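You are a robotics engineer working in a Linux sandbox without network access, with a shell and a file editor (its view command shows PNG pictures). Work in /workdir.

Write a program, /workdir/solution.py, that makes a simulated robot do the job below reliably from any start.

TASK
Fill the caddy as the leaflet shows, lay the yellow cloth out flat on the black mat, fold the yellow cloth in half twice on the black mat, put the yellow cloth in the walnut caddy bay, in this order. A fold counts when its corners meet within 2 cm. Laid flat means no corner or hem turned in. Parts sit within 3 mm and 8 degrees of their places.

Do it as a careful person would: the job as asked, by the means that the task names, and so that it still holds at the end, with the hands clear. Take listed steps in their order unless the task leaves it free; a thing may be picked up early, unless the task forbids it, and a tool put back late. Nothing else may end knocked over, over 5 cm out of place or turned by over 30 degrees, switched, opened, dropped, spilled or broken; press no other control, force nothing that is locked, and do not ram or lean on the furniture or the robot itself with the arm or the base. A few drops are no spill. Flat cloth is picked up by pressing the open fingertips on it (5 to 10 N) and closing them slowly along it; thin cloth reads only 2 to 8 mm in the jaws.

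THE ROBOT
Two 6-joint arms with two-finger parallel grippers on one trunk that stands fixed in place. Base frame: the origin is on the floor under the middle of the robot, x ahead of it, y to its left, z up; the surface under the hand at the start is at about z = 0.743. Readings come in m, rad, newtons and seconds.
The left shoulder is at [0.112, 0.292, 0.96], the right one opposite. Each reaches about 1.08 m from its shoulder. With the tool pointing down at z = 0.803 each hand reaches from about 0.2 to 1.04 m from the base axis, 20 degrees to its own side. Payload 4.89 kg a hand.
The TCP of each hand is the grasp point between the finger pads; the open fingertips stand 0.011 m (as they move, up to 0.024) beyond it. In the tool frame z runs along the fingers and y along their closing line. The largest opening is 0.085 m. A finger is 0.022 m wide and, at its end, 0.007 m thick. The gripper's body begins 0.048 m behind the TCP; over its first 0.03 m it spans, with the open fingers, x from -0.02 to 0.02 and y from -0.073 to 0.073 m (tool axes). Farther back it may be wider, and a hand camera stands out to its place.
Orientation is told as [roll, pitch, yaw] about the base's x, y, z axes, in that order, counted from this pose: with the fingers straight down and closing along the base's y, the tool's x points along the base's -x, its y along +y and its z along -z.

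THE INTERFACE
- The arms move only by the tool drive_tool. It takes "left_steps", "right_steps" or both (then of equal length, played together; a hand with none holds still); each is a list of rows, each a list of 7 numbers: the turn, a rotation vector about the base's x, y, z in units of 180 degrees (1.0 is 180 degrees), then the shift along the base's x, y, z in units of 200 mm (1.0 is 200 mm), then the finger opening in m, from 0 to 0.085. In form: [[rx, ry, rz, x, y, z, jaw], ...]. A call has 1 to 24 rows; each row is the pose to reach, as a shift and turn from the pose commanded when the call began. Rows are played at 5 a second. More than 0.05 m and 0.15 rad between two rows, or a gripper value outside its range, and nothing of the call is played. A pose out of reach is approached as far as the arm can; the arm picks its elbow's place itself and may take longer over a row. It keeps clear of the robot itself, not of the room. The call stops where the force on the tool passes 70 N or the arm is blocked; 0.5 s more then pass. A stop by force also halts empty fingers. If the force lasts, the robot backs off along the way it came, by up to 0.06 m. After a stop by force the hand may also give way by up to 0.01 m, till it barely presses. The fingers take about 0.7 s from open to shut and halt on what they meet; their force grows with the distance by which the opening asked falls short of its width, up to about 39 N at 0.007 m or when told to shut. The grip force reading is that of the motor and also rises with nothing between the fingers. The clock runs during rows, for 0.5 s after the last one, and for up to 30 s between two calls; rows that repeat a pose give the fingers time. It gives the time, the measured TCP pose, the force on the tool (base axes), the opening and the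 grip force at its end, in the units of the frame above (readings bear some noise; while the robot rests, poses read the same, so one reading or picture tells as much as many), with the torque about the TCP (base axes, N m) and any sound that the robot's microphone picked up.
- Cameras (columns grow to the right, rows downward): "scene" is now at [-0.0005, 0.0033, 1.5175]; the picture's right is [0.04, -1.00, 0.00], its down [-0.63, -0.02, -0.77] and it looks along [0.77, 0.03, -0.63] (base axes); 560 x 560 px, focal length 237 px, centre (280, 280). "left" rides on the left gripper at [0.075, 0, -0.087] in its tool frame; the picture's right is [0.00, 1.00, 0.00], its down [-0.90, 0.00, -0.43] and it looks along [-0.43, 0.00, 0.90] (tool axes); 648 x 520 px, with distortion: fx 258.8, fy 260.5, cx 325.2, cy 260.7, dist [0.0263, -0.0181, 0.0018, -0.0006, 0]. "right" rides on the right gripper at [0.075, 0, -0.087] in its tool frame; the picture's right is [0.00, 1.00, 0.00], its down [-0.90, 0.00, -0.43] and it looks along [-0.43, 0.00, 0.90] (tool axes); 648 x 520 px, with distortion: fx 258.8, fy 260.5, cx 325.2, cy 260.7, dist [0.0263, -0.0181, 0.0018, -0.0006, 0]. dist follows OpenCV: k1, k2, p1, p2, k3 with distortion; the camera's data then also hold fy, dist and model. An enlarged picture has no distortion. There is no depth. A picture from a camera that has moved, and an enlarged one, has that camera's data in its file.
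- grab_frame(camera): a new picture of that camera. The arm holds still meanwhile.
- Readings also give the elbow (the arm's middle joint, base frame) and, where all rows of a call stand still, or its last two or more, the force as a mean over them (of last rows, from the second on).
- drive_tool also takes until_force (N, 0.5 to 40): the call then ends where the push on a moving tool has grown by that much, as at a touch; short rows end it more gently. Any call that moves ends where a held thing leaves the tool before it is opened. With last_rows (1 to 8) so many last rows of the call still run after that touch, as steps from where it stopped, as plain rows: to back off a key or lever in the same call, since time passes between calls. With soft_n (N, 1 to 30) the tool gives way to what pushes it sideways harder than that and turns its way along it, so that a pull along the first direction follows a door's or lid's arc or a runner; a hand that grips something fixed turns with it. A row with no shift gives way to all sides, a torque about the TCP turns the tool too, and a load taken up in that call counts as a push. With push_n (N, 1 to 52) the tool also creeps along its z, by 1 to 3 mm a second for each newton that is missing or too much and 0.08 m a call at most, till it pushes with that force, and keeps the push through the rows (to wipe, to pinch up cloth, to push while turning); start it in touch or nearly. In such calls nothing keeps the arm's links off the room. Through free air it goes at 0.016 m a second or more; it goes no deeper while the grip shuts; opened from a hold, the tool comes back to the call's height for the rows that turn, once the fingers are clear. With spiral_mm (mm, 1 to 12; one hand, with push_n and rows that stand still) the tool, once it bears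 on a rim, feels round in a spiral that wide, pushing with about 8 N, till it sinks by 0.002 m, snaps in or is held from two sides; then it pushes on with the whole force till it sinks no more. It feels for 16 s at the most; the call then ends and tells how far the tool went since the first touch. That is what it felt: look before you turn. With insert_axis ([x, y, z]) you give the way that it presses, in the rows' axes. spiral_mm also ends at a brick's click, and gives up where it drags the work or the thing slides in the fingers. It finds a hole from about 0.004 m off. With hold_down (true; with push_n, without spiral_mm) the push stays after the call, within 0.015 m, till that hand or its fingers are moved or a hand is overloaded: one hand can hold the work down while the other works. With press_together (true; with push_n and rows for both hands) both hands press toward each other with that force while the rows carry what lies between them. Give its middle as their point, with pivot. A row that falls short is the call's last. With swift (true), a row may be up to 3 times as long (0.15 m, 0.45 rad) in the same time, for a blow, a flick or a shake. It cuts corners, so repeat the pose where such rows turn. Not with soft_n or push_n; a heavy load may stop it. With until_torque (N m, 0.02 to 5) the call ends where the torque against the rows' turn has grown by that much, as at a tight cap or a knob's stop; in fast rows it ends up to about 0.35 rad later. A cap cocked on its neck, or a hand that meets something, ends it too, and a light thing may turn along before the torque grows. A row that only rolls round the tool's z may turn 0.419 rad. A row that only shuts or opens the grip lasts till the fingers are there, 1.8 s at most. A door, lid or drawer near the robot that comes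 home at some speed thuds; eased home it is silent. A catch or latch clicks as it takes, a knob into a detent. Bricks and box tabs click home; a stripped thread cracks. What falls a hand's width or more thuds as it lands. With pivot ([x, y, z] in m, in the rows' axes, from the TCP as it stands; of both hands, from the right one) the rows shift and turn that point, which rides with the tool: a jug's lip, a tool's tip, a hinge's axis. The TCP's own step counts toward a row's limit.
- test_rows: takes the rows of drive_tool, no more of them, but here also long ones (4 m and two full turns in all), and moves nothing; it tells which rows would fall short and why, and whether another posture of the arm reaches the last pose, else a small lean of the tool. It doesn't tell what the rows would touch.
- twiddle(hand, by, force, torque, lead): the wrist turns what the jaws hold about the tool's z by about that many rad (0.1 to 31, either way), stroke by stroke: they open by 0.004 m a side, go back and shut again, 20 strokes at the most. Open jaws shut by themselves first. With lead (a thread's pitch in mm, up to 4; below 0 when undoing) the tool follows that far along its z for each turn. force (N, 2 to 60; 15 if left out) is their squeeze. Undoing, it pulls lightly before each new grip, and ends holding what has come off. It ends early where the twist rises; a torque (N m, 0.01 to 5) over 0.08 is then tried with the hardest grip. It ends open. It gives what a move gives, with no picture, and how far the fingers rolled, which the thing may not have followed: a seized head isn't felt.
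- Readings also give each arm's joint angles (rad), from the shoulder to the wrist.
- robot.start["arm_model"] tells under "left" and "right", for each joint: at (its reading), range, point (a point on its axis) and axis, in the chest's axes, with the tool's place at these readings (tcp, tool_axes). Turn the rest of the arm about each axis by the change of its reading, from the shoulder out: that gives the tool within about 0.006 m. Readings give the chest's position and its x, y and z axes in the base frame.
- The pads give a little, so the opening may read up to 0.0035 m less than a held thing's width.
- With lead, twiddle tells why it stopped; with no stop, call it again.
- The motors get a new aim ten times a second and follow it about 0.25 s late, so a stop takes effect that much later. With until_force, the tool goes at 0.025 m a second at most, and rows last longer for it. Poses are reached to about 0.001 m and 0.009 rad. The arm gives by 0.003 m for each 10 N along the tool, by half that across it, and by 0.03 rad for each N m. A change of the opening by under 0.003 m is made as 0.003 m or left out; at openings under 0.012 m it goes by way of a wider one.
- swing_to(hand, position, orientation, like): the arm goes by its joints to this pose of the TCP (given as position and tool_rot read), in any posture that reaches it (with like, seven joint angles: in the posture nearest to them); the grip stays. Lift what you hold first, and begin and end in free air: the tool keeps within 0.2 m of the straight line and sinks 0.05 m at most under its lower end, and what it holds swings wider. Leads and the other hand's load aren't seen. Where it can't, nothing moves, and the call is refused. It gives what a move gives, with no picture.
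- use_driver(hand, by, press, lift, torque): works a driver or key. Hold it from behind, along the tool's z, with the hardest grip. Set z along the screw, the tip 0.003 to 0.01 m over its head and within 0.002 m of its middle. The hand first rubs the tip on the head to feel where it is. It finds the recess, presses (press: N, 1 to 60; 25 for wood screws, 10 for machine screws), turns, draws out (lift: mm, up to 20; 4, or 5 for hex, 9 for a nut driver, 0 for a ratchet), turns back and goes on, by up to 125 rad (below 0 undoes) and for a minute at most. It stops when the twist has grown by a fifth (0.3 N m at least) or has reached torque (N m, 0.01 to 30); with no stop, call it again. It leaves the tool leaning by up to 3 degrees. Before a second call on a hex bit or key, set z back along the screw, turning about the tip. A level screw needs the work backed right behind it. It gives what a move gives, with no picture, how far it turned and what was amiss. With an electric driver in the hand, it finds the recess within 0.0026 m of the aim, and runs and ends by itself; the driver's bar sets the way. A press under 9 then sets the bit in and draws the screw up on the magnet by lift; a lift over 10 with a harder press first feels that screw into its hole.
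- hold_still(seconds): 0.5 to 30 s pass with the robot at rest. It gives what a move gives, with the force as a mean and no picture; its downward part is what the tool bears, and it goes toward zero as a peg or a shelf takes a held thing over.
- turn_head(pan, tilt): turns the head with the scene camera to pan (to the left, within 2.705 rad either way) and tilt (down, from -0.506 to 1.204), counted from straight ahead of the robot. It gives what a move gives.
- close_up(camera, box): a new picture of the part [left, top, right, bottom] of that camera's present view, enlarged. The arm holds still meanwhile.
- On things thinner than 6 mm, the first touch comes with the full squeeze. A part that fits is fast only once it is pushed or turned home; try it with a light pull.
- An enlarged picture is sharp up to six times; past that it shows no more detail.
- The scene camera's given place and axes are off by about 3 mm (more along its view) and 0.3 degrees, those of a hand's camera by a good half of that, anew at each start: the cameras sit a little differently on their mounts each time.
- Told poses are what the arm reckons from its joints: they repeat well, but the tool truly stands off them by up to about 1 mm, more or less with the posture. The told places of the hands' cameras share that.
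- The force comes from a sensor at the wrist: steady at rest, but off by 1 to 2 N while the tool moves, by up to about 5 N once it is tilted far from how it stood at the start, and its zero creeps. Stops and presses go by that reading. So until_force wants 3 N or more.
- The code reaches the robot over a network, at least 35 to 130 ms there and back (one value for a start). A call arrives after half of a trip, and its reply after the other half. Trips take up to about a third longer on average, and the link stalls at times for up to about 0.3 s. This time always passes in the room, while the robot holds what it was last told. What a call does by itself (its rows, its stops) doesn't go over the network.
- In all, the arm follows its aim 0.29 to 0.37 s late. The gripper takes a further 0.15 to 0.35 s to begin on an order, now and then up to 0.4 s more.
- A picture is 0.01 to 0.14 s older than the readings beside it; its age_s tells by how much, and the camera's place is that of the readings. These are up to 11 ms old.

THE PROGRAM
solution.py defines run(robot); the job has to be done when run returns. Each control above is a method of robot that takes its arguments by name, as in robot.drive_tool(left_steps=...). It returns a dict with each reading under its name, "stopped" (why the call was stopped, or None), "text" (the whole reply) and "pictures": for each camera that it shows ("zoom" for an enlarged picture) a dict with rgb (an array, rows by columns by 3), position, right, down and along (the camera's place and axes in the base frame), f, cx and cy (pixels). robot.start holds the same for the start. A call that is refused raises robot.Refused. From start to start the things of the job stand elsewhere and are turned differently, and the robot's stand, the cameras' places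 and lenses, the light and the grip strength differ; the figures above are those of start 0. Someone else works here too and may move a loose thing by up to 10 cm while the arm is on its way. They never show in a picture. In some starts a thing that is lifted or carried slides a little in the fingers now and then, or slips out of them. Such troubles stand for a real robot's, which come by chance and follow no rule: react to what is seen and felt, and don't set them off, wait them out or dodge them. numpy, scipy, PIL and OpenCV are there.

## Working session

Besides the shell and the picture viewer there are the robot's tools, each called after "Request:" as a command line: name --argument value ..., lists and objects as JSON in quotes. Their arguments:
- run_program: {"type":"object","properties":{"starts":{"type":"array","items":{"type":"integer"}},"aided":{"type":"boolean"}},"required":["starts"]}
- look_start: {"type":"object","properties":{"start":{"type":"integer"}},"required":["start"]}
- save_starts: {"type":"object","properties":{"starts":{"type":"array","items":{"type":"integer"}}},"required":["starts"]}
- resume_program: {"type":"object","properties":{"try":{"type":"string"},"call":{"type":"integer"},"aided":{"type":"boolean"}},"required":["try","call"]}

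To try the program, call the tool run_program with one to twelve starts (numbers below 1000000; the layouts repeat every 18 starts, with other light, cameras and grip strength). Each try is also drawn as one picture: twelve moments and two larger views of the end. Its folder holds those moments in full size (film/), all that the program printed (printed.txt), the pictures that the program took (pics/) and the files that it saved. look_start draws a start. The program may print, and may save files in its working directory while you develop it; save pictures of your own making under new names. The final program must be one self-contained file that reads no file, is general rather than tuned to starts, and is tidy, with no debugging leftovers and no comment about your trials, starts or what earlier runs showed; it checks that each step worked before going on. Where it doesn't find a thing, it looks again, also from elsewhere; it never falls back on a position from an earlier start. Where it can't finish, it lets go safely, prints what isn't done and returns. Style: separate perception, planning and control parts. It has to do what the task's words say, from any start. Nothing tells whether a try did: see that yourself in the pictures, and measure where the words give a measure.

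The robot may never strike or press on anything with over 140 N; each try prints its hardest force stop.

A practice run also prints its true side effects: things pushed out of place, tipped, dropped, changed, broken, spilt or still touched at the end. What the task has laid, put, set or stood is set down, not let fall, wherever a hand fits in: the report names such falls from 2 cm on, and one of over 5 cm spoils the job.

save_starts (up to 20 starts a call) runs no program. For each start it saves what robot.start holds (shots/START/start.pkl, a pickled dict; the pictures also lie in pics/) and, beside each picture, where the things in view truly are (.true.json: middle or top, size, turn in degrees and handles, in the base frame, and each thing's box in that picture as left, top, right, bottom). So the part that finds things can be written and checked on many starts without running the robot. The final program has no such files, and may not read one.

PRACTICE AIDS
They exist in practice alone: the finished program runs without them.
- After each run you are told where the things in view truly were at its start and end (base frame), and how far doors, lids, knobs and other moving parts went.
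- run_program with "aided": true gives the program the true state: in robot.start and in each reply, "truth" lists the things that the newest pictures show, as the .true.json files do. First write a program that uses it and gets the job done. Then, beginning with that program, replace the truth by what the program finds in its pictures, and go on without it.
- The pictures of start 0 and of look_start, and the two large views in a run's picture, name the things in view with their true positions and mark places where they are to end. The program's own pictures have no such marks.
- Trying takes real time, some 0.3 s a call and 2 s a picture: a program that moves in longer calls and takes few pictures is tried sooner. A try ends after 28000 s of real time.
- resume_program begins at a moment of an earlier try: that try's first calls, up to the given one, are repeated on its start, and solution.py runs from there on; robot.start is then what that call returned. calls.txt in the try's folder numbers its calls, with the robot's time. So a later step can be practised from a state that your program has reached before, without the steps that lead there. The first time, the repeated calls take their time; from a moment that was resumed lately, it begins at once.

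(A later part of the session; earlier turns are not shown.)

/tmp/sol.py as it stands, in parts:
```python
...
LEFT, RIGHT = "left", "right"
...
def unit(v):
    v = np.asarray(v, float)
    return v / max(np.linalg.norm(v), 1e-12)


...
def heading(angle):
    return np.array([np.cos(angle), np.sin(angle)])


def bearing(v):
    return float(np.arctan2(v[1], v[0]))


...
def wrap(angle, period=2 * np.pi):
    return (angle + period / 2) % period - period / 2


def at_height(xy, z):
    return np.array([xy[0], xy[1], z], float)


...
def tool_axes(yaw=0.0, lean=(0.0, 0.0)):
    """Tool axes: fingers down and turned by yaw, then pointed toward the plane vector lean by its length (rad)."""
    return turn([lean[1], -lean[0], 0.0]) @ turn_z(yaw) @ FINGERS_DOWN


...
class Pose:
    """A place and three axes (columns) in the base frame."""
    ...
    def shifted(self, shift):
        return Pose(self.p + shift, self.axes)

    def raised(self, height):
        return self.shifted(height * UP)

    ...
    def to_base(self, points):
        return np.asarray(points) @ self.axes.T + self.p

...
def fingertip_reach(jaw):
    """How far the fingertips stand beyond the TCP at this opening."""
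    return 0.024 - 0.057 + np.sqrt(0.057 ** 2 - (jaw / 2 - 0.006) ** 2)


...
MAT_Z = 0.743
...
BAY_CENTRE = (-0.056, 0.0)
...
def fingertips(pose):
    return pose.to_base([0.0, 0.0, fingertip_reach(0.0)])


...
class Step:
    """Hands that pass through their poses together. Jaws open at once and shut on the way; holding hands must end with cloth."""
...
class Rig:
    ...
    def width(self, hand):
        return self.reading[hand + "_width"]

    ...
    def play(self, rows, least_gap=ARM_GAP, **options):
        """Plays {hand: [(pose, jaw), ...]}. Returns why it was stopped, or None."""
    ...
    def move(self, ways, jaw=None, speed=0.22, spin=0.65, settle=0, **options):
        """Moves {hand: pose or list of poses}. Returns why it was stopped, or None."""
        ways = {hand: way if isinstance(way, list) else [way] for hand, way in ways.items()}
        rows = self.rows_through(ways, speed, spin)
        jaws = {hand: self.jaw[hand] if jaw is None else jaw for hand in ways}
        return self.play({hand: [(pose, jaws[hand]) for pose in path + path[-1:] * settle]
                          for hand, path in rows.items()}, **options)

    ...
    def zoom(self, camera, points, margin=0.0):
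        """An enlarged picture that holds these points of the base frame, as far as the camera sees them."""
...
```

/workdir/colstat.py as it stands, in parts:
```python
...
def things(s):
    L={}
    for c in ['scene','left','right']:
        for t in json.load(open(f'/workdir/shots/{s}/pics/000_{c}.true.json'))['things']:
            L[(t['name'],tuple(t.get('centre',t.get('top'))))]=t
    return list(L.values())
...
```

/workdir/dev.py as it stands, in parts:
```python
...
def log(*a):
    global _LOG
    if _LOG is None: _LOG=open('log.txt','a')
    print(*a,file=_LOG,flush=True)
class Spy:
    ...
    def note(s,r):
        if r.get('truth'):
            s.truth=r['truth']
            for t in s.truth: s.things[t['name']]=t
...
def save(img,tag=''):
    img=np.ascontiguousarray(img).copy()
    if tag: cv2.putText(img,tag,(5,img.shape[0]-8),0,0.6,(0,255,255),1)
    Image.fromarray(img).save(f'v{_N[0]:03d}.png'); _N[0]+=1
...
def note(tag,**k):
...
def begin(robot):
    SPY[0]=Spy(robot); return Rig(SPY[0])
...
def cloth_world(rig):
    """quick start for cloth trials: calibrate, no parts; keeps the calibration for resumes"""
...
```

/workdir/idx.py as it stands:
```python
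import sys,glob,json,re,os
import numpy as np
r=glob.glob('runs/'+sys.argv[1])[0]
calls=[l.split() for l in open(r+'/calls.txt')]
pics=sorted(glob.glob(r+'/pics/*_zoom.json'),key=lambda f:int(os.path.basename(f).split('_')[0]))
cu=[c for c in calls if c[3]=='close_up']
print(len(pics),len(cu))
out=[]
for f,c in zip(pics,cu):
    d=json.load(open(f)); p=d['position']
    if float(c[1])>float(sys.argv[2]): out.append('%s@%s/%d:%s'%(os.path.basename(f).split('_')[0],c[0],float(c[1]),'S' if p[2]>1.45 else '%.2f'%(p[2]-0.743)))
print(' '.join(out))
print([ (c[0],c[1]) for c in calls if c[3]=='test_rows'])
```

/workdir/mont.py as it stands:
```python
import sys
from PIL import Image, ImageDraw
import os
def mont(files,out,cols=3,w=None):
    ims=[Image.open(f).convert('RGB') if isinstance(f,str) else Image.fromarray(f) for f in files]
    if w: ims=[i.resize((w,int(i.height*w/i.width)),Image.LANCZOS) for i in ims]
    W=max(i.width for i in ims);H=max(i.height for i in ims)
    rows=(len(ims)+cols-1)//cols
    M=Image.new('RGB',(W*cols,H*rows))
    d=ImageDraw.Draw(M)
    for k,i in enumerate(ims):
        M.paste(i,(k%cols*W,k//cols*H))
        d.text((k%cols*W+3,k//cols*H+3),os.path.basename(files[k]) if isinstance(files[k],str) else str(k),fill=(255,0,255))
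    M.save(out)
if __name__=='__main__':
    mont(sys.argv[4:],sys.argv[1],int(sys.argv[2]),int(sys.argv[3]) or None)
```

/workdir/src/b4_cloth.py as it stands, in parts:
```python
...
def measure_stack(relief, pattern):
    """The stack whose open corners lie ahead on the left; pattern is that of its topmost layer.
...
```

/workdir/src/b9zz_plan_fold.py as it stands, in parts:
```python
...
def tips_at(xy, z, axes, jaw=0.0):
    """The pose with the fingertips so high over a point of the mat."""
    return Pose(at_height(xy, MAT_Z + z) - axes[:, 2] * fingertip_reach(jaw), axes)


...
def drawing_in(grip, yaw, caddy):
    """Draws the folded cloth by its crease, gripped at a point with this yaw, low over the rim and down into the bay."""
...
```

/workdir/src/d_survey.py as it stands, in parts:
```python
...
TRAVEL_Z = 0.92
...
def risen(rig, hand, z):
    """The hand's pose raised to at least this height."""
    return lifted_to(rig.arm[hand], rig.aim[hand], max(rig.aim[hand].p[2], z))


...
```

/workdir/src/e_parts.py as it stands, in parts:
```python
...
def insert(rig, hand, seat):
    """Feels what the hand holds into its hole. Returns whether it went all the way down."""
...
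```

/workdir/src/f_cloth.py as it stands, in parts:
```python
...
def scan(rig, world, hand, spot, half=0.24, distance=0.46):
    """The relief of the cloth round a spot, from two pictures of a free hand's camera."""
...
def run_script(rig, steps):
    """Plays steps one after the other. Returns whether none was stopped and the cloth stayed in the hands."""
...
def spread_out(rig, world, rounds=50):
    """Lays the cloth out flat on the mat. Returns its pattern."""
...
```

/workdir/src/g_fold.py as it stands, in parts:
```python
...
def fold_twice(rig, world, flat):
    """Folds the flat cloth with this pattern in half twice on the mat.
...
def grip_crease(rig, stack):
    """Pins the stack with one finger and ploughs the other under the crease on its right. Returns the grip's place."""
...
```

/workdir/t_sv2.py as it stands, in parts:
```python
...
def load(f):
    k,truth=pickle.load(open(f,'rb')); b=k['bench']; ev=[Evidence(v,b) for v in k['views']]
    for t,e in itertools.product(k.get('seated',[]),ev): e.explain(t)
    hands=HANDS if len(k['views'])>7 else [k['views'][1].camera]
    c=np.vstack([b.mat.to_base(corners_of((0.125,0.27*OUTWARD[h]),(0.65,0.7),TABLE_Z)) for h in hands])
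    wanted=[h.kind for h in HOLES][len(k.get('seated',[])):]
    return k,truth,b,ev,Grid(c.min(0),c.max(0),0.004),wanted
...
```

```bash
cd /workdir; python3 idx.py 073_start130 700 | tr ' ' '\n' | grep -v ":0.4[4-9]" | tr '\n' ' '; cd runs/073_start126/pics; python3 /workdir/mont.py /tmp/m.png 4 380 677_zoom.png 693_zoom.png 700_zoom.png 702_zoom.png 901_zoom.png 917_zoom.png 925_zoom.png 935_zoom.png
```

```text
301 301 422@374/705:0.19 431@383/720:0.19 441@392/735:S 456@406/777:0.43 462@412/784:0.43 491@440/860:0.43 523@470/936:0.43 529@476/942:0.43 725@665/1345:S 734@674/1368:S 751@690/1403:0.22 758@697/1418:0.35 760@699/1420:0.35 768@707/1446:0.35 770@709/1448:0.35 772@711/1452:S 804@742/1529:0.43 835@772/1599:0.43 841@778/1605:0.43 859@795/1649:0.43 894@829/1734:0.43 900@835/1740:0.42 902@837/1742:0.42 1123@1054/2201:S 1132@1063/2225:S 1137@1067/2235:S 1141@1071/2245:S 1145@1075/2253:S 1252@1180/2479:S 1261@1189/2503:S 1265@1193/2514:S 1269@1197/2525:S 1273@1201/2534:S 1359@1286/2704:S 1368@1295/2727:S 1385@1311/2761:0.22 1392@1318/2776:0.35 1394@1320/2778:0.35 1402@1328/2804:0.35 1404@1330/2805:0.35 1406@1332/2810:S 1438@1363/2897:0.43 1444@1369/2903:0.43 1488@1413/3014:0.43 1762@1683/3580:S 1771@1692/3603:S 1775@1696/3614:S 1779@1700/3624:S 1783@1704/3634:S 1845@1765/3760:S 1854@1774/3783:S 1858@1778/3793:S 1862@1782/3804:S [('666', '1346.8'), ('1055', '2202.6'), ('1181', '2480.6'), ('1287', '2705.7'), ('1684', '3581.1'), ('1766', '3761.8')] 
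```

View /tmp/m.png

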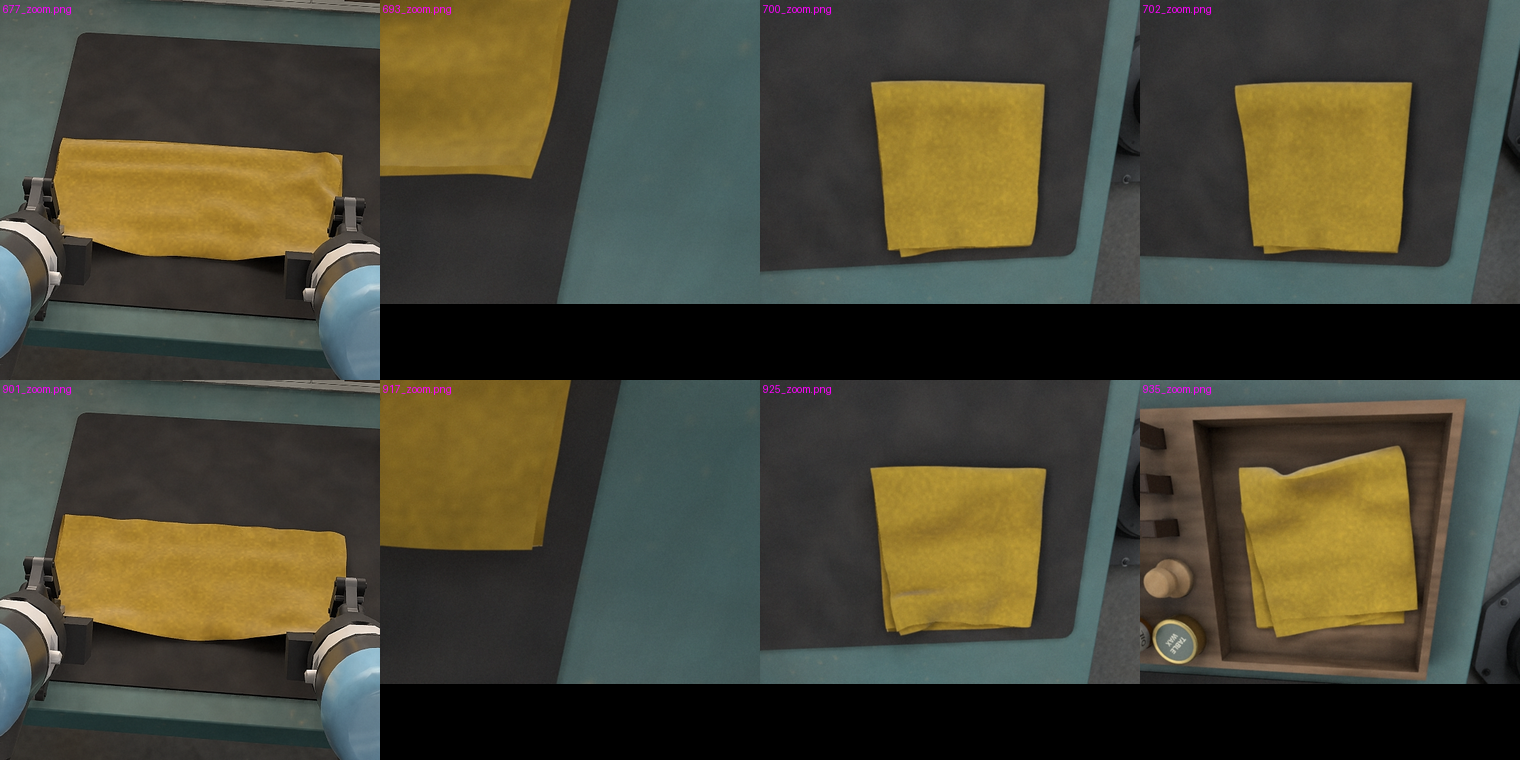

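```bash
cd /workdir/runs/073_start130/pics; python3 /workdir/mont.py /tmp/m.png 5 310 734_zoom.png 758_zoom.png 768_zoom.png 1132_zoom.png 1137_zoom.png 1261_zoom.png 1265_zoom.png 1368_zoom.png 1392_zoom.png 1402_zoom.png 1771_zoom.png 1775_zoom.png 1779_zoom.png 1854_zoom.png 1858_zoom.png
```

```text
(no output)
```

View /tmp/m.png

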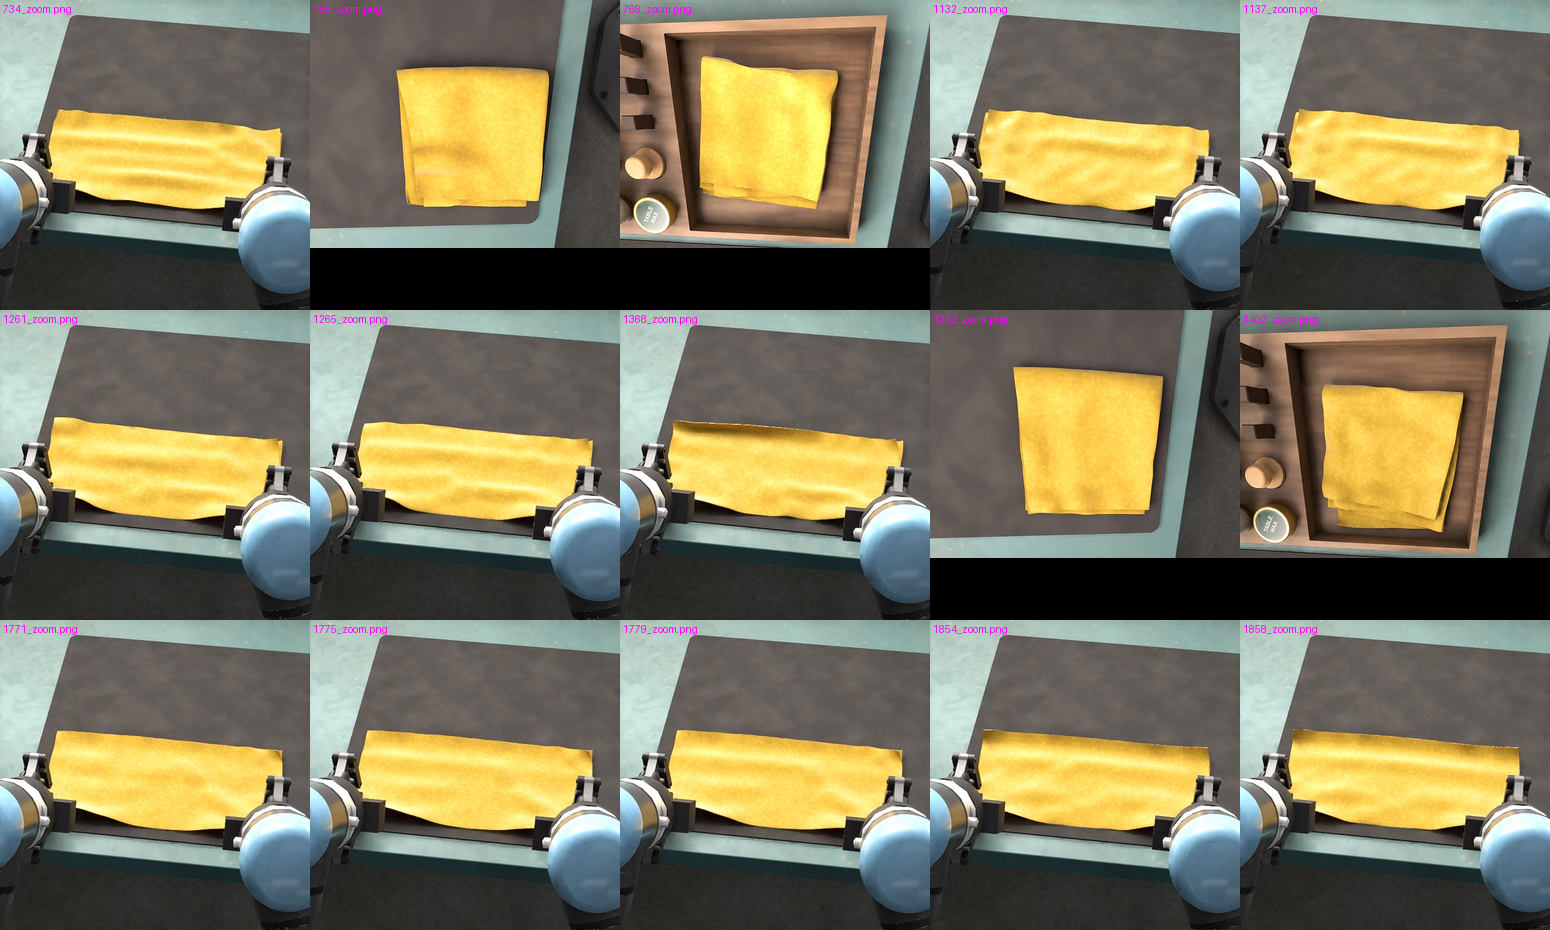

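```bash
cd /workdir; for r in runs/05[2-9]_start0 runs/06[0-8]_start0; do echo "== $r $(grep -c . $r/solution.py) lines; $(grep -h 'def \|^#\|"""' $r/solution.py | tr '\n' ';' | cut -c1-160)"; grep -h ">> [0-9]* \(stowed\|folded\)\|plough" $r/log.txt | cut -c1-170 | head -6; done; ls *.py | tr '\n' ' '
```

```text
== runs/052_start0 18 lines; def run(robot):;
== runs/053_start0 9 lines; def run(robot):;
>> 1 folded 0.26 [] {'stack': (array([159., 155.]), np.float64(0.91), 0.035)} spread 57: 15,128,6 -14,177,13 -14,157,1 19,158,1 @ 40
>> plough {'w': 0.0027}
>> 2 stowed 0.26 [] {'stack': (array([162., 147.]), np.float64(0.96), 0.021)} spread 37: 18,-237,4 -9,-243,5 -11,-260,5 17,-251,4 @ 50
== runs/054_start0 15 lines; def run(robot):;    def C():;
== runs/055_start0 15 lines; def run(robot):;    def C():;
== runs/056_start0 15 lines; def run(robot):;    def C():;
== runs/057_start0 15 lines; def run(robot):;    def C():;
== runs/058_start0 18 lines; def run(robot):;    def C():;    def rep(tag):;
== runs/059_start0 15 lines; def run(robot):;    def C():;
== runs/060_start0 15 lines; def run(robot):;    def C():;
== runs/061_start0 9 lines; def run(robot):;
>> 1 folded 0.26 [] {'stack': (array([153., 156.]), np.float64(0.96), 0.019)} spread 32: -12,188,5 -17,190,4 -31,195,4 -3,180,1 @ 42
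== runs/062_start0 29 lines; def ways(*stages):;def tr(g,frame,tag):;def run(robot):;
== runs/064_start0 19 lines; def run(robot):;
== runs/066_start0 20 lines; def run(robot):;
== runs/067_start0 20 lines; def run(robot):;
== runs/068_start0 20 lines; def run(robot):;
build.py cl0.py cl1.py cl2.py cl3.py colstat.py dev.py drv_full.py ed.py idx.py legs.py lib0.py mont.py pl.py solution.py t_arm.py t_band.py t_bias.py t_body.py t_cal.py t_cal2.py t_col.py t_dark.py t_fc.py t_find.py t_find2.py t_fold.py t_hand.py t_j.py t_learn.py t_nu.py t_p.py t_plan.py t_rel.py t_rng.py t_sc.py t_sq.py t_st.py t_stat.py t_sv.py t_sv2.py t_sv3.py t_tab.py t_tc.py t_tex.py t_top.py t_top2.py t_v.py t_w.py t_x.py t_z.py tab.py 
```

```bash
cd /workdir; for r in runs/03[0-9]_* runs/04[0-9]_* runs/05[01]_*; do n=$(grep -c -i "plough\|stow\|bay" $r/solution.py); [ $n -gt 0 ] && echo "$r $n $(grep -h '>>' $r/log.txt | grep -i 'spread' | cut -c1-110 | tail -4 | tr '\n' '|')"; done; cat runs/068_start0/solution.py; grep ">>" runs/068_start0/log.txt | cut -c1-200; sed -n '120,200p' dev.py
```

```text
runs/041_start3 5 >> spread 11 2,-117,11 3,-123,3 2,-123,4 -3,-127,6 MARK 15|
runs/043_start3 5 
import sys; sys.path.insert(0,'/workdir')
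import dev, os, fcntl
from dev import *
BASE=dict(jaw=0.039,depth=0.0445,lean=0.5,path=[(0.078,0.055),(0.074,0.028),(0.06,0.011)],div=0.004,div2=0.003,inset=0.024,mode='push',N=7)
VARIANTS=[{}, dict(depth=0.059,path=[(0.062,0.065),(0.058,0.042),(0.036,0.011)]), dict(lean=0.0,mode='pos')]
def run(robot):
    n=int(os.path.basename(os.getcwd())[:3])
    V=dev.V=dict(BASE,**VARIANTS[n%len(VARIANTS)]); dev.HEM_JAW,dev.HEM_DEPTH=V['jaw'],V['depth']
    g=begin(robot); w=cloth_world(g); mat=w.bench.mat; ob=w.obstacles(); log('>> variant',V,time.strftime('%X'))
    r=survey_cloth(g,w,mat.p[:2]); out=[]
    for trial in range(3):
        _,_,doubt=open_up(g,w,r,None,np.array([-1.0,0]) if trial==0 or flat else doubt)
        for k in range(3):
            r=survey_cloth(g,w,mat.p[:2]); sq=fit_square(r,doubt); flat=is_flat(sq,r)
            pr=None if flat or k==2 else plan_stroke(g.arm,r,sq,ob)
            note('flat' if flat else 'stroke' if pr else 'left',relief=r,gaps=[int(x*1000) for x in sq.gaps.max(1)],presses=pr)
            if not pr: break
            stroke(g,pr)
        out.append((k,flat))
    log('>> done',out,time.strftime('%X')); print(out)
>> variant {'jaw': 0.039, 'depth': 0.0445, 'lean': 0.0, 'path': [(0.078, 0.055), (0.074, 0.028), (0.06, 0.011)], 'div': 0.004, 'div2': 0.003, 'inset': 0.024, 'mode': 'pos', 'N': 7} 15:26:38
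>> 0 hem 1.03 [] {'cost': np.float64(2.1)}  @ 4
>> pinch {'w': [('left', 0.0019, np.float64(2.7), np.float64(0.9)), ('right', 0.0019, np.float64(3.7), np.float64(1.0))]}
>> stretched {'span': 0.264, 'w': [0.0019, 0.0019], 'way': 1}
>> 1 stroke 0.81 [] {'gaps': [64, 64, 58, 1]}  @ 19
>> stroked {'why': None, 'F': [[-2.0, 1.0, 4.0], [-5.0, -2.0, 7.0]]}
>> 2 flat 1.03 [] {'gaps': [3, 3, 2, 2]}  @ 29
>> 3 hem 1.03 [] {'cost': np.float64(3.4)}  @ 29
>> pinch {'w': [('left', 0.0019, np.float64(2.7), np.float64(0.8)), ('right', 0.0015, np.float64(3.7), np.float64(1.0))]}
>> stretched {'span': 0.266, 'w': [0.0019, 0.0015], 'way': -1}
>> 4 stroke 0.81 [] {'gaps': [61, 2, 59, 61]}  @ 44
>> stroked {'why': None, 'F': [[3.0, -1.0, 5.0], [4.0, 2.0, 7.0]]}
>> 5 flat 1.03 [] {'gaps': [3, 2, 3, 4]}  @ 54
>> 6 hem 1.03 [] {'cost': np.float64(2.6)}  @ 54
>> pinch {'w': [('left', 0.0019, np.float64(2.7), np.float64(1.0)), ('right', 0.0019, np.float64(3.6), np.float64(1.1))]}
>> stretched {'span': 0.267, 'w': [0.0019, 0.0019], 'way': 1}
>> 7 stroke 0.81 [] {'gaps': [54, 78, 78, 4]}  @ 69
>> stroked {'why': None, 'F': [[-4.0, 0.0, 7.0], [-2.0, -0.0, 3.0]]}
>> 8 stroke 0.96 [] {'gaps': [3, 37, 37, 4]}  @ 79
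>> stroked {'why': None, 'F': [[-6.0, 1.0, 8.0], [2.0, -1.0, 6.0]]}
>> 9 left 0.96 [] {'gaps': [2, 35, 35, 2]}  @ 89
>> done [(1, np.True_), (1, np.True_), (2, False)] 15:31:39
            for p in presses: t=fingertips(p.pose); cv2.circle(im,q(t),7,(255,0,255),2); cv2.line(im,q(t),q(t+p.shift),(255,0,255),2)
            cv2.putText(im,tag,(4,px-6),0,0.9,(0,255,255),2)
        if truth is not None:
            for n,c in enumerate(truth['own_corners']): cv2.circle(im,q(c[:2]),4,(255,0,0),-1)
        out.append(im)
    return out

def cloth_world(rig):
    """quick start for cloth trials: calibrate, no parts; keeps the calibration for resumes"""
    key='/workdir/pics/cal_%s.pkl'%os.path.basename(os.getcwd()).split('start')[1]
    if rig.reading['time']>5 and os.path.exists(key): b,rig.errors,rig.gains=pickle.load(open(key,'rb'))
    else:
        b=set_up(rig); pickle.dump((b,rig.errors,rig.gains),open(key,'wb'))
    for h in HANDS:
        if rig.reading[h+'_grasp_force']>10: rig.jaw[h]=0
    BENCH[0]=b; w=World(b)
    for hole in HOLES: w.seat(Thing(hole.kind,seats(hole,b.caddy)[0]),hole)
    return w
def brief():
    cl=SPY[0].things.get('yellow cloth')
    if not cl: return ''
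    C=np.array(cl['own_corners']); m=at_height(BENCH[0].mat.p,MAT_Z)
    return 'spread %d: '%round(max(dist(a[:2],b[:2]) for a in C for b in C)*1000)+' '.join('%d,%d,%d'%tuple(np.round((c-m)*1000)) for c in C)
```

```bash
cd /workdir; cat > stw.py <<'EOF'
import sys; sys.path.insert(0,'/workdir')
import dev, os
from dev import *
def trace(g,w,tag,pic=True):
    c=g.pose(RIGHT).p
    v=g.zoom('scene',np.array(SPY[0].things['yellow cloth']['own_corners']+[list(fingertips(g.pose(RIGHT)))]),margin=45)
    C=np.array(SPY[0].things['yellow cloth']['own_corners']); 
    log('>> T %-7s sp %2d/%2d'%(tag,spatial.distance.pdist(C[:,:2]).max()*1000,spatial.distance.pdist(C).max()*1000),' '.join('%d,%d,%d'%tuple(np.round((x-C.mean(0))*1000)) for x in C),'z %d w %.1f'%((C[:,2].mean()-MAT_Z)*1000,g.width(RIGHT)*1000))
    if pic: save(cv2.resize(v.rgb,(420,420),interpolation=cv2.INTER_AREA),tag)
def plough(g,edge,inward,jaw=0.042,gap=0.008,force=8):
    yaw=wrap(bearing(inward)-np.pi/2,np.pi)
    spot=edge+inward*(jaw/2-gap)
    pose=tips_at(spot,0.002,tool_axes(yaw,inward*0.04),jaw)
    g.move({RIGHT:[risen(g,RIGHT,TRAVEL_Z-0.04),pose.raised(0.1),pose.raised(0.02),pose.raised(0.005)]},jaw=jaw)
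    shares=(0,0,0,0,*np.linspace(0,1,13),1,1)
    g.play({RIGHT:[(g.aim[RIGHT].shifted(at_height(inward,0)*s*jaw/2),jaw*(1-s)) for s in shares]},push_n=force)
    return fingertips(g.aim[RIGHT])[:2],yaw
def measure(g,w,spot):
    r=scan(g,w,RIGHT,spot,half=0.15,distance=0.36); note('folded',relief=r); return r
EOF
cat > solution.py <<'EOF'
import sys; sys.path.insert(0,'/workdir')
from stw import *
def run(robot):
    g=begin(robot); w=cloth_world(g); log('>>',time.strftime('%X'))
    cs=dev.check_stack; dev.check_stack=lambda rig,world,spot,pat,tol: cs(rig,world,spot,pat,9)
    flat=spread_out(g,w,4); st=fold_twice(g,w,flat)
    if not st: return
    stack,pat=st; pickle.dump(st,open('/workdir/pics/stack0.pkl','wb')); log('>> FOLDED at',SPY[0].n,time.strftime('%X'))
    trace(g,w,'start')
    grip=grip_crease(g,stack); trace(g,w,'plough')
    for i,s in enumerate(drawing_in(grip,bearing(stack.pose.axes[:,0]),w.bench.caddy)):
        run_script(g,[s]); trace(g,w,'step%d'%i)
    measure(g,w,w.bench.caddy.to_base([*BAY_CENTRE,0])[:2]); log('>>',time.strftime('%X'))
EOF
```

```text
(no output)
```

Request:
resume_program --try "051_start0" --call 150 --aided true

```text
start 0: the program ran to its end; ended at 467 s after 62 calls; force stops 0; side effects: none; picture: runs/074_start0/film.png
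truly, at the start (base frame, m): table oil bottle middle [0.774, 0.377, 0.784], turned -178.0 degrees; wood soap bottle middle [0.806, 0.225, 0.78], turned -103.0 degrees; touch up pen middle [0.813, 0.435, 0.792], turned -90.0 degrees; cork block middle [0.894, 0.285, 0.763], turned 140.0 degrees; wax tin middle [0.736, 0.256, 0.758], turned 47.0 degrees; wax applicator middle [0.879, 0.463, 0.765], turned 92.0 degrees; filler stick middle [0.839, 0.501, 0.766], turned -176.0 degrees; filler stick middle [0.669, 0.337, 0.766], turned -126.0 degrees; filler stick middle [0.958, 0.379, 0.766], turned -73.0 degrees; yellow cloth middle [0.576, 0.372, 0.762], its own corners [[0.529, 0.411, 0.741], [0.563, 0.317, 0.741], [0.535, 0.358, 0.789], [0.609, 0.491, 0.741]], 20% lying open; black mat top [0.662, 0.015, 0.743], turned -90.0 degrees; walnut caddy bay top [0.601, -0.305, 0.746], turned -90.0 degrees; pen holder middle [0.747, 0.435, 0.752], turned -90.0 degrees; walnut caddy middle [0.657, -0.305, 0.757], turned -90.0 degrees
truly, at the end (base frame, m): table oil bottle middle [0.774, 0.377, 0.784], turned -178.0 degrees; wood soap bottle middle [0.806, 0.225, 0.78], turned -103.0 degrees; touch up pen middle [0.813, 0.435, 0.792], turned -90.0 degrees; cork block middle [0.894, 0.285, 0.763], turned 140.0 degrees; wax tin middle [0.736, 0.256, 0.758], turned 47.0 degrees; wax applicator middle [0.879, 0.463, 0.765], turned 92.0 degrees; filler stick middle [0.839, 0.501, 0.766], turned -176.0 degrees; filler stick middle [0.669, 0.337, 0.766], turned -126.0 degrees; yellow cloth middle [0.607, -0.3, 0.749], its own corners [[0.684, -0.243, 0.751], [0.676, -0.227, 0.756], [0.672, -0.227, 0.753], [0.674, -0.222, 0.747]], 26% lying open; black mat top [0.662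, 0.015, 0.743], turned -90.0 degrees; walnut caddy bay top [0.601, -0.305, 0.746], turned -90.0 degrees; walnut caddy middle [0.657, -0.305, 0.757], turned -90.0 degrees; pen holder middle [0.747, 0.435, 0.752], turned -90.0 degrees
```

```bash
cd /workdir; r=$(ls -d runs/074*); grep ">>" $r/log.txt | cut -c1-200; wc -l $r/calls.txt
```

```text
>> 22:34:56
>> 0 flat 1.03 [] {'gaps': [3, 2, 2, 3]}  @ 6
>> tracked {'shift': array([-0.0044, -0.3291,  0.    ])}
>> frame {'at': array([-0.12  ,  0.0251])}
>> pinch {'w': [('left', 0.0019, np.float64(2.9), 0.0), ('right', 0.0019, np.float64(3.8), 0.0)]}
>> match {'score': 0.74}
>> match {'score': 0.76}
>> halved {'outer': [[135.0, 151.0], [134.0, -148.0]], 'tops': [[136.0, 152.0], [136.0, -150.0]], 'true': [[133.0, -147.0], [133.0, -145.0], [130.0, 151.0], [133.0, 151.0]], '@': 17}
>> corner {'at': array([136., 144.]), 'true': [[130.0, 51.0], [129.0, 52.0], [132.0, 141.0], [136.0, 144.0]]} @ 33
>> match {'score': 0.72}
>> stack {'top': [78.0, 69.0], 'tips': [[73.0, 71.0], [69.0, 76.0]], 'true': [[74.0, 68.0], [70.0, 74.0], [68.0, 72.0], [72.0, 74.0]]}
>> 1 folded 0.26 [] {'stack': (array([150., 151.]), np.float64(0.99), 0.011)} spread 7: 18,163,8 14,169,9 12,167,7 16,169,1 @ 42
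>> FOLDED at 42 22:39:28
>> T start   sp  7/ 9 3,-4,2 -1,2,3 -3,0,1 1,2,-5 z 6 w 85.1
>> plough {'w': 0.0023}
>> T plough  sp 11/11 3,-7,2 -1,4,3 -3,2,0 1,2,-4 z 5 w 2.3
>> T step0   sp 19/20 6,-12,0 -1,3,4 -4,3,1 -2,6,-4 z 5 w 2.3
>> T step1   sp 23/23 7,-13,0 -1,3,4 -4,3,1 -3,8,-4 z 8 w 2.3
>> T step2   sp 23/23 8,-13,-1 0,3,4 -4,3,1 -2,8,-5 z 8 w 32.3
>> T step3   sp 23/23 8,-13,-1 0,3,4 -4,3,1 -2,8,-5 z 8 w 32.3
>> 2 folded 0.26 [] {} spread 23: 21,-257,8 13,-241,13 9,-241,10 11,-236,4 @ 58
>> 22:41:20
212 runs/074_start0/calls.txt
```

```bash
cd /workdir; python3 mont.py /tmp/m.png 4 380 $(ls runs/074_start0/v*.png | tail -8); grep -n "push_n" runs/074_start0/log.txt | tail -1 | cut -c1-250; sed -n '190,194p' runs/074_start0/calls.txt; grep -h plough runs/0[67]*/log.txt | tr '\n' ' ' | sed 's/>> plough//g'
```

```text
59:#45 drive_tool real 29.1 t=447.9 {'push_n': 8} | right n=19 [0.6062, 0.0649, 0.7696] [0.042, -0.005, -0.014] w=0.0023 g=39.1 F=[1.2, -5.0, 6.6]
190 426.3 s drive_tool
191 427.7 s drive_tool
192 431.7 s drive_tool
193 435.2 s drive_tool
194 435.4 s close_up
 {'w': 0.0028}  {'w': 0.0046}  {'w': 0.0022}  {'w': 0.0099}  {'w': 0.0024}  {'w': 0.0097}  {'w': 0.0027}  {'w': 0.0048}  {'w': 0.0023} >> T plough  sp 11/11 3,-7,2 -1,4,3 -3,2,0 1,2,-4 z 5 w 2.3 
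```

View /tmp/m.png

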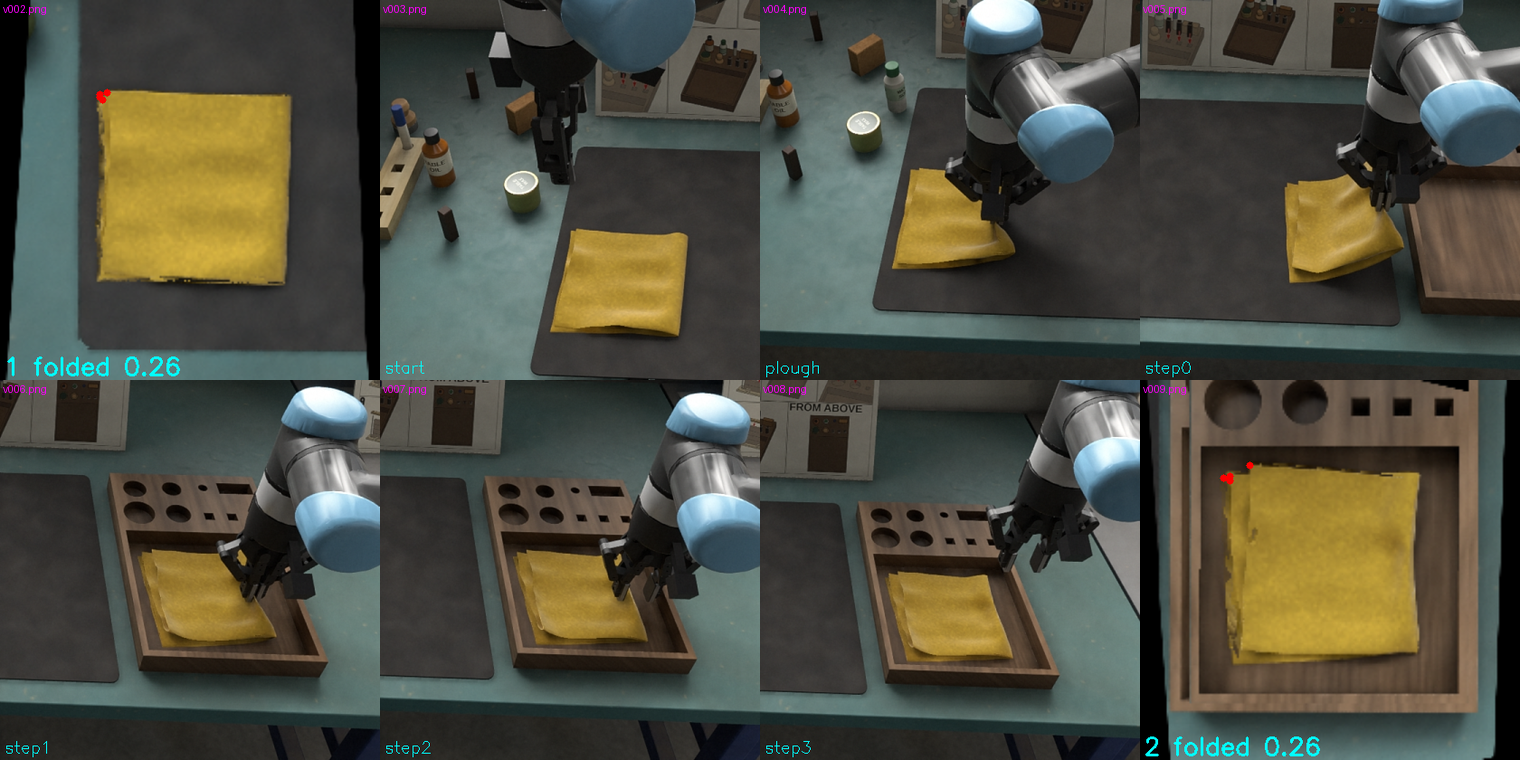

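```bash
cd /workdir; cat >> stw.py <<'EOF'
def run_steps(g,w,steps,every=True):
    for i,s in enumerate(steps):
        ok=run_script(g,[s]); trace(g,w,'s%d%s'%(i,'' if ok else '!'))
def crease_variant(g,w,stack,rise=0.005,maxtilt=0.12,jaw=0.042,gap=0.008):
    inward,yaw=stack.pose.axes[:2,1],bearing(stack.pose.axes[:,0])
    pin=stack.pose.p[:2]+inward*(jaw-gap-stack.size[1]/2)
    def at(j):
        th=min(maxtilt,np.arcsin(min(1,rise/(j+0.007)))); ax=tool_axes(yaw,inward*th)
        return Pose(at_height(pin-inward*j/2*np.cos(th),MAT_Z+(j/2+0.007)*np.sin(th))-ax[:,2]*fingertip_reach(jaw),ax)
    pose=at(jaw)
    g.move({RIGHT:[risen(g,RIGHT,TRAVEL_Z-0.04),pose.raised(0.1),pose.raised(0.02),pose.raised(0.004)]},jaw=jaw)
    shares=(0,0,0,0,0,*np.linspace(0,1,13),1,1)
    g.play({RIGHT:[(at(jaw*(1-s)).raised(0.004),jaw*(1-s)) for s in shares]},push_n=8)
    trace(g,w,'plough')
    run_steps(g,w,drawing_in(fingertips(g.aim[RIGHT])[:2],yaw,w.bench.caddy))
def corner_variant(g,w,stack,D=0.016,sign=(1,1),turnby=-np.pi/2):
    tip=stack.pose.to_base([*(stack.size/2*sign),0])[:2]; d=unit(stack.pose.p[:2]-tip); jaw=2*(D+0.011)+0.014
    yaw=wrap(bearing(d),np.pi); spot=tip+d*D
    pose=tips_at(spot,0,tool_axes(yaw),jaw)
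    g.move({RIGHT:[risen(g,RIGHT,TRAVEL_Z-0.04),pose.raised(0.1),pose.raised(0.02),pose.raised(0.004)]},jaw=jaw)
    shares=(1,1,1,1,1,*np.linspace(1,0,13)[1:],0,0)
    g.play({RIGHT:[(g.aim[RIGHT],jaw*s) for s in shares]},push_n=7)
    trace(g,w,'pinch')
    c=w.bench.caddy; bay=c.to_base([*BAY_CENTRE,0])[:2]; e=heading(bearing(c.axes[:,0])-np.pi/4); y2=yaw+wrap(bearing(-e)-bearing(d))
    log('>> yaws',yaw,y2)
    over=lambda *st:{RIGHT:[tips_at(bay+s*e,z,tool_axes(y2)) for s,z in st]}
    run_steps(g,w,[Step({RIGHT:[tips_at(spot+d*s,z,tool_axes(yaw)) for s,z in ((0,0.01),(0.02,0.07),(0.08,0.16),(0.13,0.24))]},speed=0.12,settle=1,holding=(RIGHT,)),
      Step(over((-0.17,0.24)),speed=0.15,settle=2,holding=(RIGHT,)),
      Step(over((-0.14,0.19),(-0.06,0.125),(0.02,0.07),(0.065,0.035),(0.085,0.008)),speed=0.1,settle=1,holding=(RIGHT,)),
      Step({},{RIGHT:0.05},settle=4),Step(over((0.085,0.12)))])
def resume_stack(robot):
    g=begin(robot); w=cloth_world(g); log('>>',time.strftime('%X'))
    stack,pat=pickle.load(open('/workdir/pics/stack0.pkl','rb'))
    r=scan(g,w,RIGHT,stack.pose.p[:2],half=0.15,distance=0.36); stack=measure_stack(r,pat); trace(g,w,'start',False)
    return g,w,stack,int(os.path.basename(os.getcwd())[:3])
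EOF
cat > solution.py <<'EOF'
import sys; sys.path.insert(0,'/workdir')
from stw import *
def run(robot):
    g,w,stack,n=resume_stack(robot)
    if n%3==0: crease_variant(g,w,stack,0.005,0.11)
    if n%3==1: crease_variant(g,w,stack,0.0055,0.4)
    if n%3==2: corner_variant(g,w,stack)
    measure(g,w,w.bench.caddy.to_base([*BAY_CENTRE,0])[:2]); log('>>',time.strftime('%X'))
EOF
sed -n '183,192p' runs/074_start0/calls.txt; grep -n "^#3[5-9]\|^#4[0-3]" runs/074_start0/log.txt | cut -c1-60
```

```text
183 411.1 s drive_tool
184 413.1 s drive_tool
185 418.6 s drive_tool
186 419.6 s drive_tool
187 419.7 s close_up
188 423.2 s drive_tool
189 424.8 s drive_tool
190 426.3 s drive_tool
191 427.7 s drive_tool
192 431.7 s drive_tool
44:#35 drive_tool real 7.3 t=424.8 {} | left n=4 [0.5332, 0.
45:#36 drive_tool real 4.0 t=426.3 {} | left n=4 [0.4928, 0.
46:#37 drive_tool real 0.9 t=427.7 {} | left n=3 [0.4923, 0.
47:#38 drive_tool real 3.6 t=431.7 {} | left n=15 [0.4796, 0
48:#39 drive_tool real 4.4 t=435.2 {} | right n=14 [0.6383, 
49:#40 close_up real 1.2 t=None {'camera': 'right', 'box': [
50:#41 drive_tool real 2.2 t=437.1 {} | right n=5 [0.5684, 0
51:#42 close_up real 1.0 t=None {'camera': 'right', 'box': [
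56:#43 close_up real 1.7 t=None {'camera': 'scene', 'box': [
```

Request:
resume_program --try "074_start0" --call 195 --aided true

```text
start 0: the program ran to its end; ended at 473 s after 24 calls; force stops 0; side effects: none; picture: runs/075_start0/film.png
truly, at the start (base frame, m): table oil bottle middle [0.774, 0.377, 0.784], turned -178.0 degrees; wood soap bottle middle [0.806, 0.225, 0.78], turned -103.0 degrees; touch up pen middle [0.813, 0.435, 0.792], turned -90.0 degrees; cork block middle [0.894, 0.285, 0.763], turned 140.0 degrees; wax tin middle [0.736, 0.256, 0.758], turned 47.0 degrees; wax applicator middle [0.879, 0.463, 0.765], turned 92.0 degrees; filler stick middle [0.839, 0.501, 0.766], turned -176.0 degrees; filler stick middle [0.669, 0.337, 0.766], turned -126.0 degrees; filler stick middle [0.958, 0.379, 0.766], turned -73.0 degrees; yellow cloth middle [0.576, 0.372, 0.762], its own corners [[0.529, 0.411, 0.741], [0.563, 0.317, 0.741], [0.535, 0.358, 0.789], [0.609, 0.491, 0.741]], 20% lying open; black mat top [0.662, 0.015, 0.743], turned -90.0 degrees; walnut caddy bay top [0.601, -0.305, 0.746], turned -90.0 degrees; pen holder middle [0.747, 0.435, 0.752], turned -90.0 degrees; walnut caddy middle [0.657, -0.305, 0.757], turned -90.0 degrees
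truly, at the end (base frame, m): table oil bottle middle [0.774, 0.377, 0.784], turned -178.0 degrees; wood soap bottle middle [0.806, 0.225, 0.78], turned -103.0 degrees; touch up pen middle [0.813, 0.435, 0.792], turned -90.0 degrees; cork block middle [0.894, 0.285, 0.763], turned 140.0 degrees; wax tin middle [0.736, 0.256, 0.758], turned 47.0 degrees; wax applicator middle [0.879, 0.463, 0.765], turned 92.0 degrees; filler stick middle [0.839, 0.501, 0.766], turned -176.0 degrees; filler stick middle [0.669, 0.337, 0.766], turned -126.0 degrees; yellow cloth middle [0.599, -0.289, 0.749], its own corners [[0.671, -0.236, 0.75], [0.657, -0.207, 0.754], [0.659, -0.208, 0.754], [0.664, -0.206, 0.747]], 28% lying open; black mat top [0.662, 0.015, 0.743], turned -90.0 degrees; walnut caddy bay top [0.601, -0.305, 0.746], turned -90.0 degrees; walnut caddy middle [0.657, -0.305, 0.757], turned -90.0 degrees; pen holder middle [0.747, 0.435, 0.752], turned -90.0 degrees
```

Request:
resume_program --try "074_start0" --call 195 --aided true

```text
start 0: the program ran to its end; ended at 473 s after 24 calls; force stops 0; side effects: none; picture: runs/076_start0/film.png
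truly, at the start (base frame, m): table oil bottle middle [0.774, 0.377, 0.784], turned -178.0 degrees; wood soap bottle middle [0.806, 0.225, 0.78], turned -103.0 degrees; touch up pen middle [0.813, 0.435, 0.792], turned -90.0 degrees; cork block middle [0.894, 0.285, 0.763], turned 140.0 degrees; wax tin middle [0.736, 0.256, 0.758], turned 47.0 degrees; wax applicator middle [0.879, 0.463, 0.765], turned 92.0 degrees; filler stick middle [0.839, 0.501, 0.766], turned -176.0 degrees; filler stick middle [0.669, 0.337, 0.766], turned -126.0 degrees; filler stick middle [0.958, 0.379, 0.766], turned -73.0 degrees; yellow cloth middle [0.576, 0.372, 0.762], its own corners [[0.529, 0.411, 0.741], [0.563, 0.317, 0.741], [0.535, 0.358, 0.789], [0.609, 0.491, 0.741]], 20% lying open; black mat top [0.662, 0.015, 0.743], turned -90.0 degrees; walnut caddy bay top [0.601, -0.305, 0.746], turned -90.0 degrees; pen holder middle [0.747, 0.435, 0.752], turned -90.0 degrees; walnut caddy middle [0.657, -0.305, 0.757], turned -90.0 degrees
truly, at the end (base frame, m): table oil bottle middle [0.774, 0.377, 0.784], turned -178.0 degrees; wood soap bottle middle [0.806, 0.225, 0.78], turned -103.0 degrees; touch up pen middle [0.813, 0.435, 0.792], turned -90.0 degrees; cork block middle [0.894, 0.285, 0.763], turned 140.0 degrees; wax tin middle [0.736, 0.256, 0.758], turned 47.0 degrees; wax applicator middle [0.879, 0.463, 0.765], turned 92.0 degrees; filler stick middle [0.839, 0.501, 0.766], turned -176.0 degrees; filler stick middle [0.669, 0.337, 0.766], turned -126.0 degrees; yellow cloth middle [0.613, -0.316, 0.749], its own corners [[0.698, -0.266, 0.753], [0.695, -0.258, 0.753], [0.69, -0.257, 0.751], [0.69, -0.254, 0.747]], 26% lying open; black mat top [0.662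, 0.015, 0.743], turned -90.0 degrees; walnut caddy bay top [0.601, -0.305, 0.746], turned -90.0 degrees; walnut caddy middle [0.657, -0.305, 0.757], turned -90.0 degrees; pen holder middle [0.747, 0.435, 0.752], turned -90.0 degrees
```

Request:
resume_program --try "074_start0" --call 195 --aided true

```text
start 0: the program ran to its end; ended at 477 s after 26 calls; force stops 0; side effects: none; picture: runs/077_start0/film.png
truly, at the start (base frame, m): table oil bottle middle [0.774, 0.377, 0.784], turned -178.0 degrees; wood soap bottle middle [0.806, 0.225, 0.78], turned -103.0 degrees; touch up pen middle [0.813, 0.435, 0.792], turned -90.0 degrees; cork block middle [0.894, 0.285, 0.763], turned 140.0 degrees; wax tin middle [0.736, 0.256, 0.758], turned 47.0 degrees; wax applicator middle [0.879, 0.463, 0.765], turned 92.0 degrees; filler stick middle [0.839, 0.501, 0.766], turned -176.0 degrees; filler stick middle [0.669, 0.337, 0.766], turned -126.0 degrees; filler stick middle [0.958, 0.379, 0.766], turned -73.0 degrees; yellow cloth middle [0.576, 0.372, 0.762], its own corners [[0.529, 0.411, 0.741], [0.563, 0.317, 0.741], [0.535, 0.358, 0.789], [0.609, 0.491, 0.741]], 20% lying open; black mat top [0.662, 0.015, 0.743], turned -90.0 degrees; walnut caddy bay top [0.601, -0.305, 0.746], turned -90.0 degrees; pen holder middle [0.747, 0.435, 0.752], turned -90.0 degrees; walnut caddy middle [0.657, -0.305, 0.757], turned -90.0 degrees
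truly, at the end (base frame, m): table oil bottle middle [0.774, 0.377, 0.784], turned -178.0 degrees; wood soap bottle middle [0.806, 0.225, 0.78], turned -103.0 degrees; touch up pen middle [0.813, 0.435, 0.792], turned -90.0 degrees; cork block middle [0.894, 0.285, 0.763], turned 140.0 degrees; wax tin middle [0.736, 0.256, 0.758], turned 47.0 degrees; wax applicator middle [0.879, 0.463, 0.765], turned 92.0 degrees; filler stick middle [0.839, 0.501, 0.766], turned -176.0 degrees; filler stick middle [0.669, 0.337, 0.766], turned -126.0 degrees; yellow cloth middle [0.607, -0.302, 0.751], its own corners [[0.669, -0.371, 0.767], [0.669, -0.368, 0.767], [0.67, -0.361, 0.763], [0.678, -0.37, 0.748]], 25% lying open; black mat top [0.662, 0.015, 0.743], turned -90.0 degrees; walnut caddy bay top [0.601, -0.305, 0.746], turned -90.0 degrees; walnut caddy middle [0.657, -0.305, 0.757], turned -90.0 degrees; pen holder middle [0.747, 0.435, 0.752], turned -90.0 degrees
```

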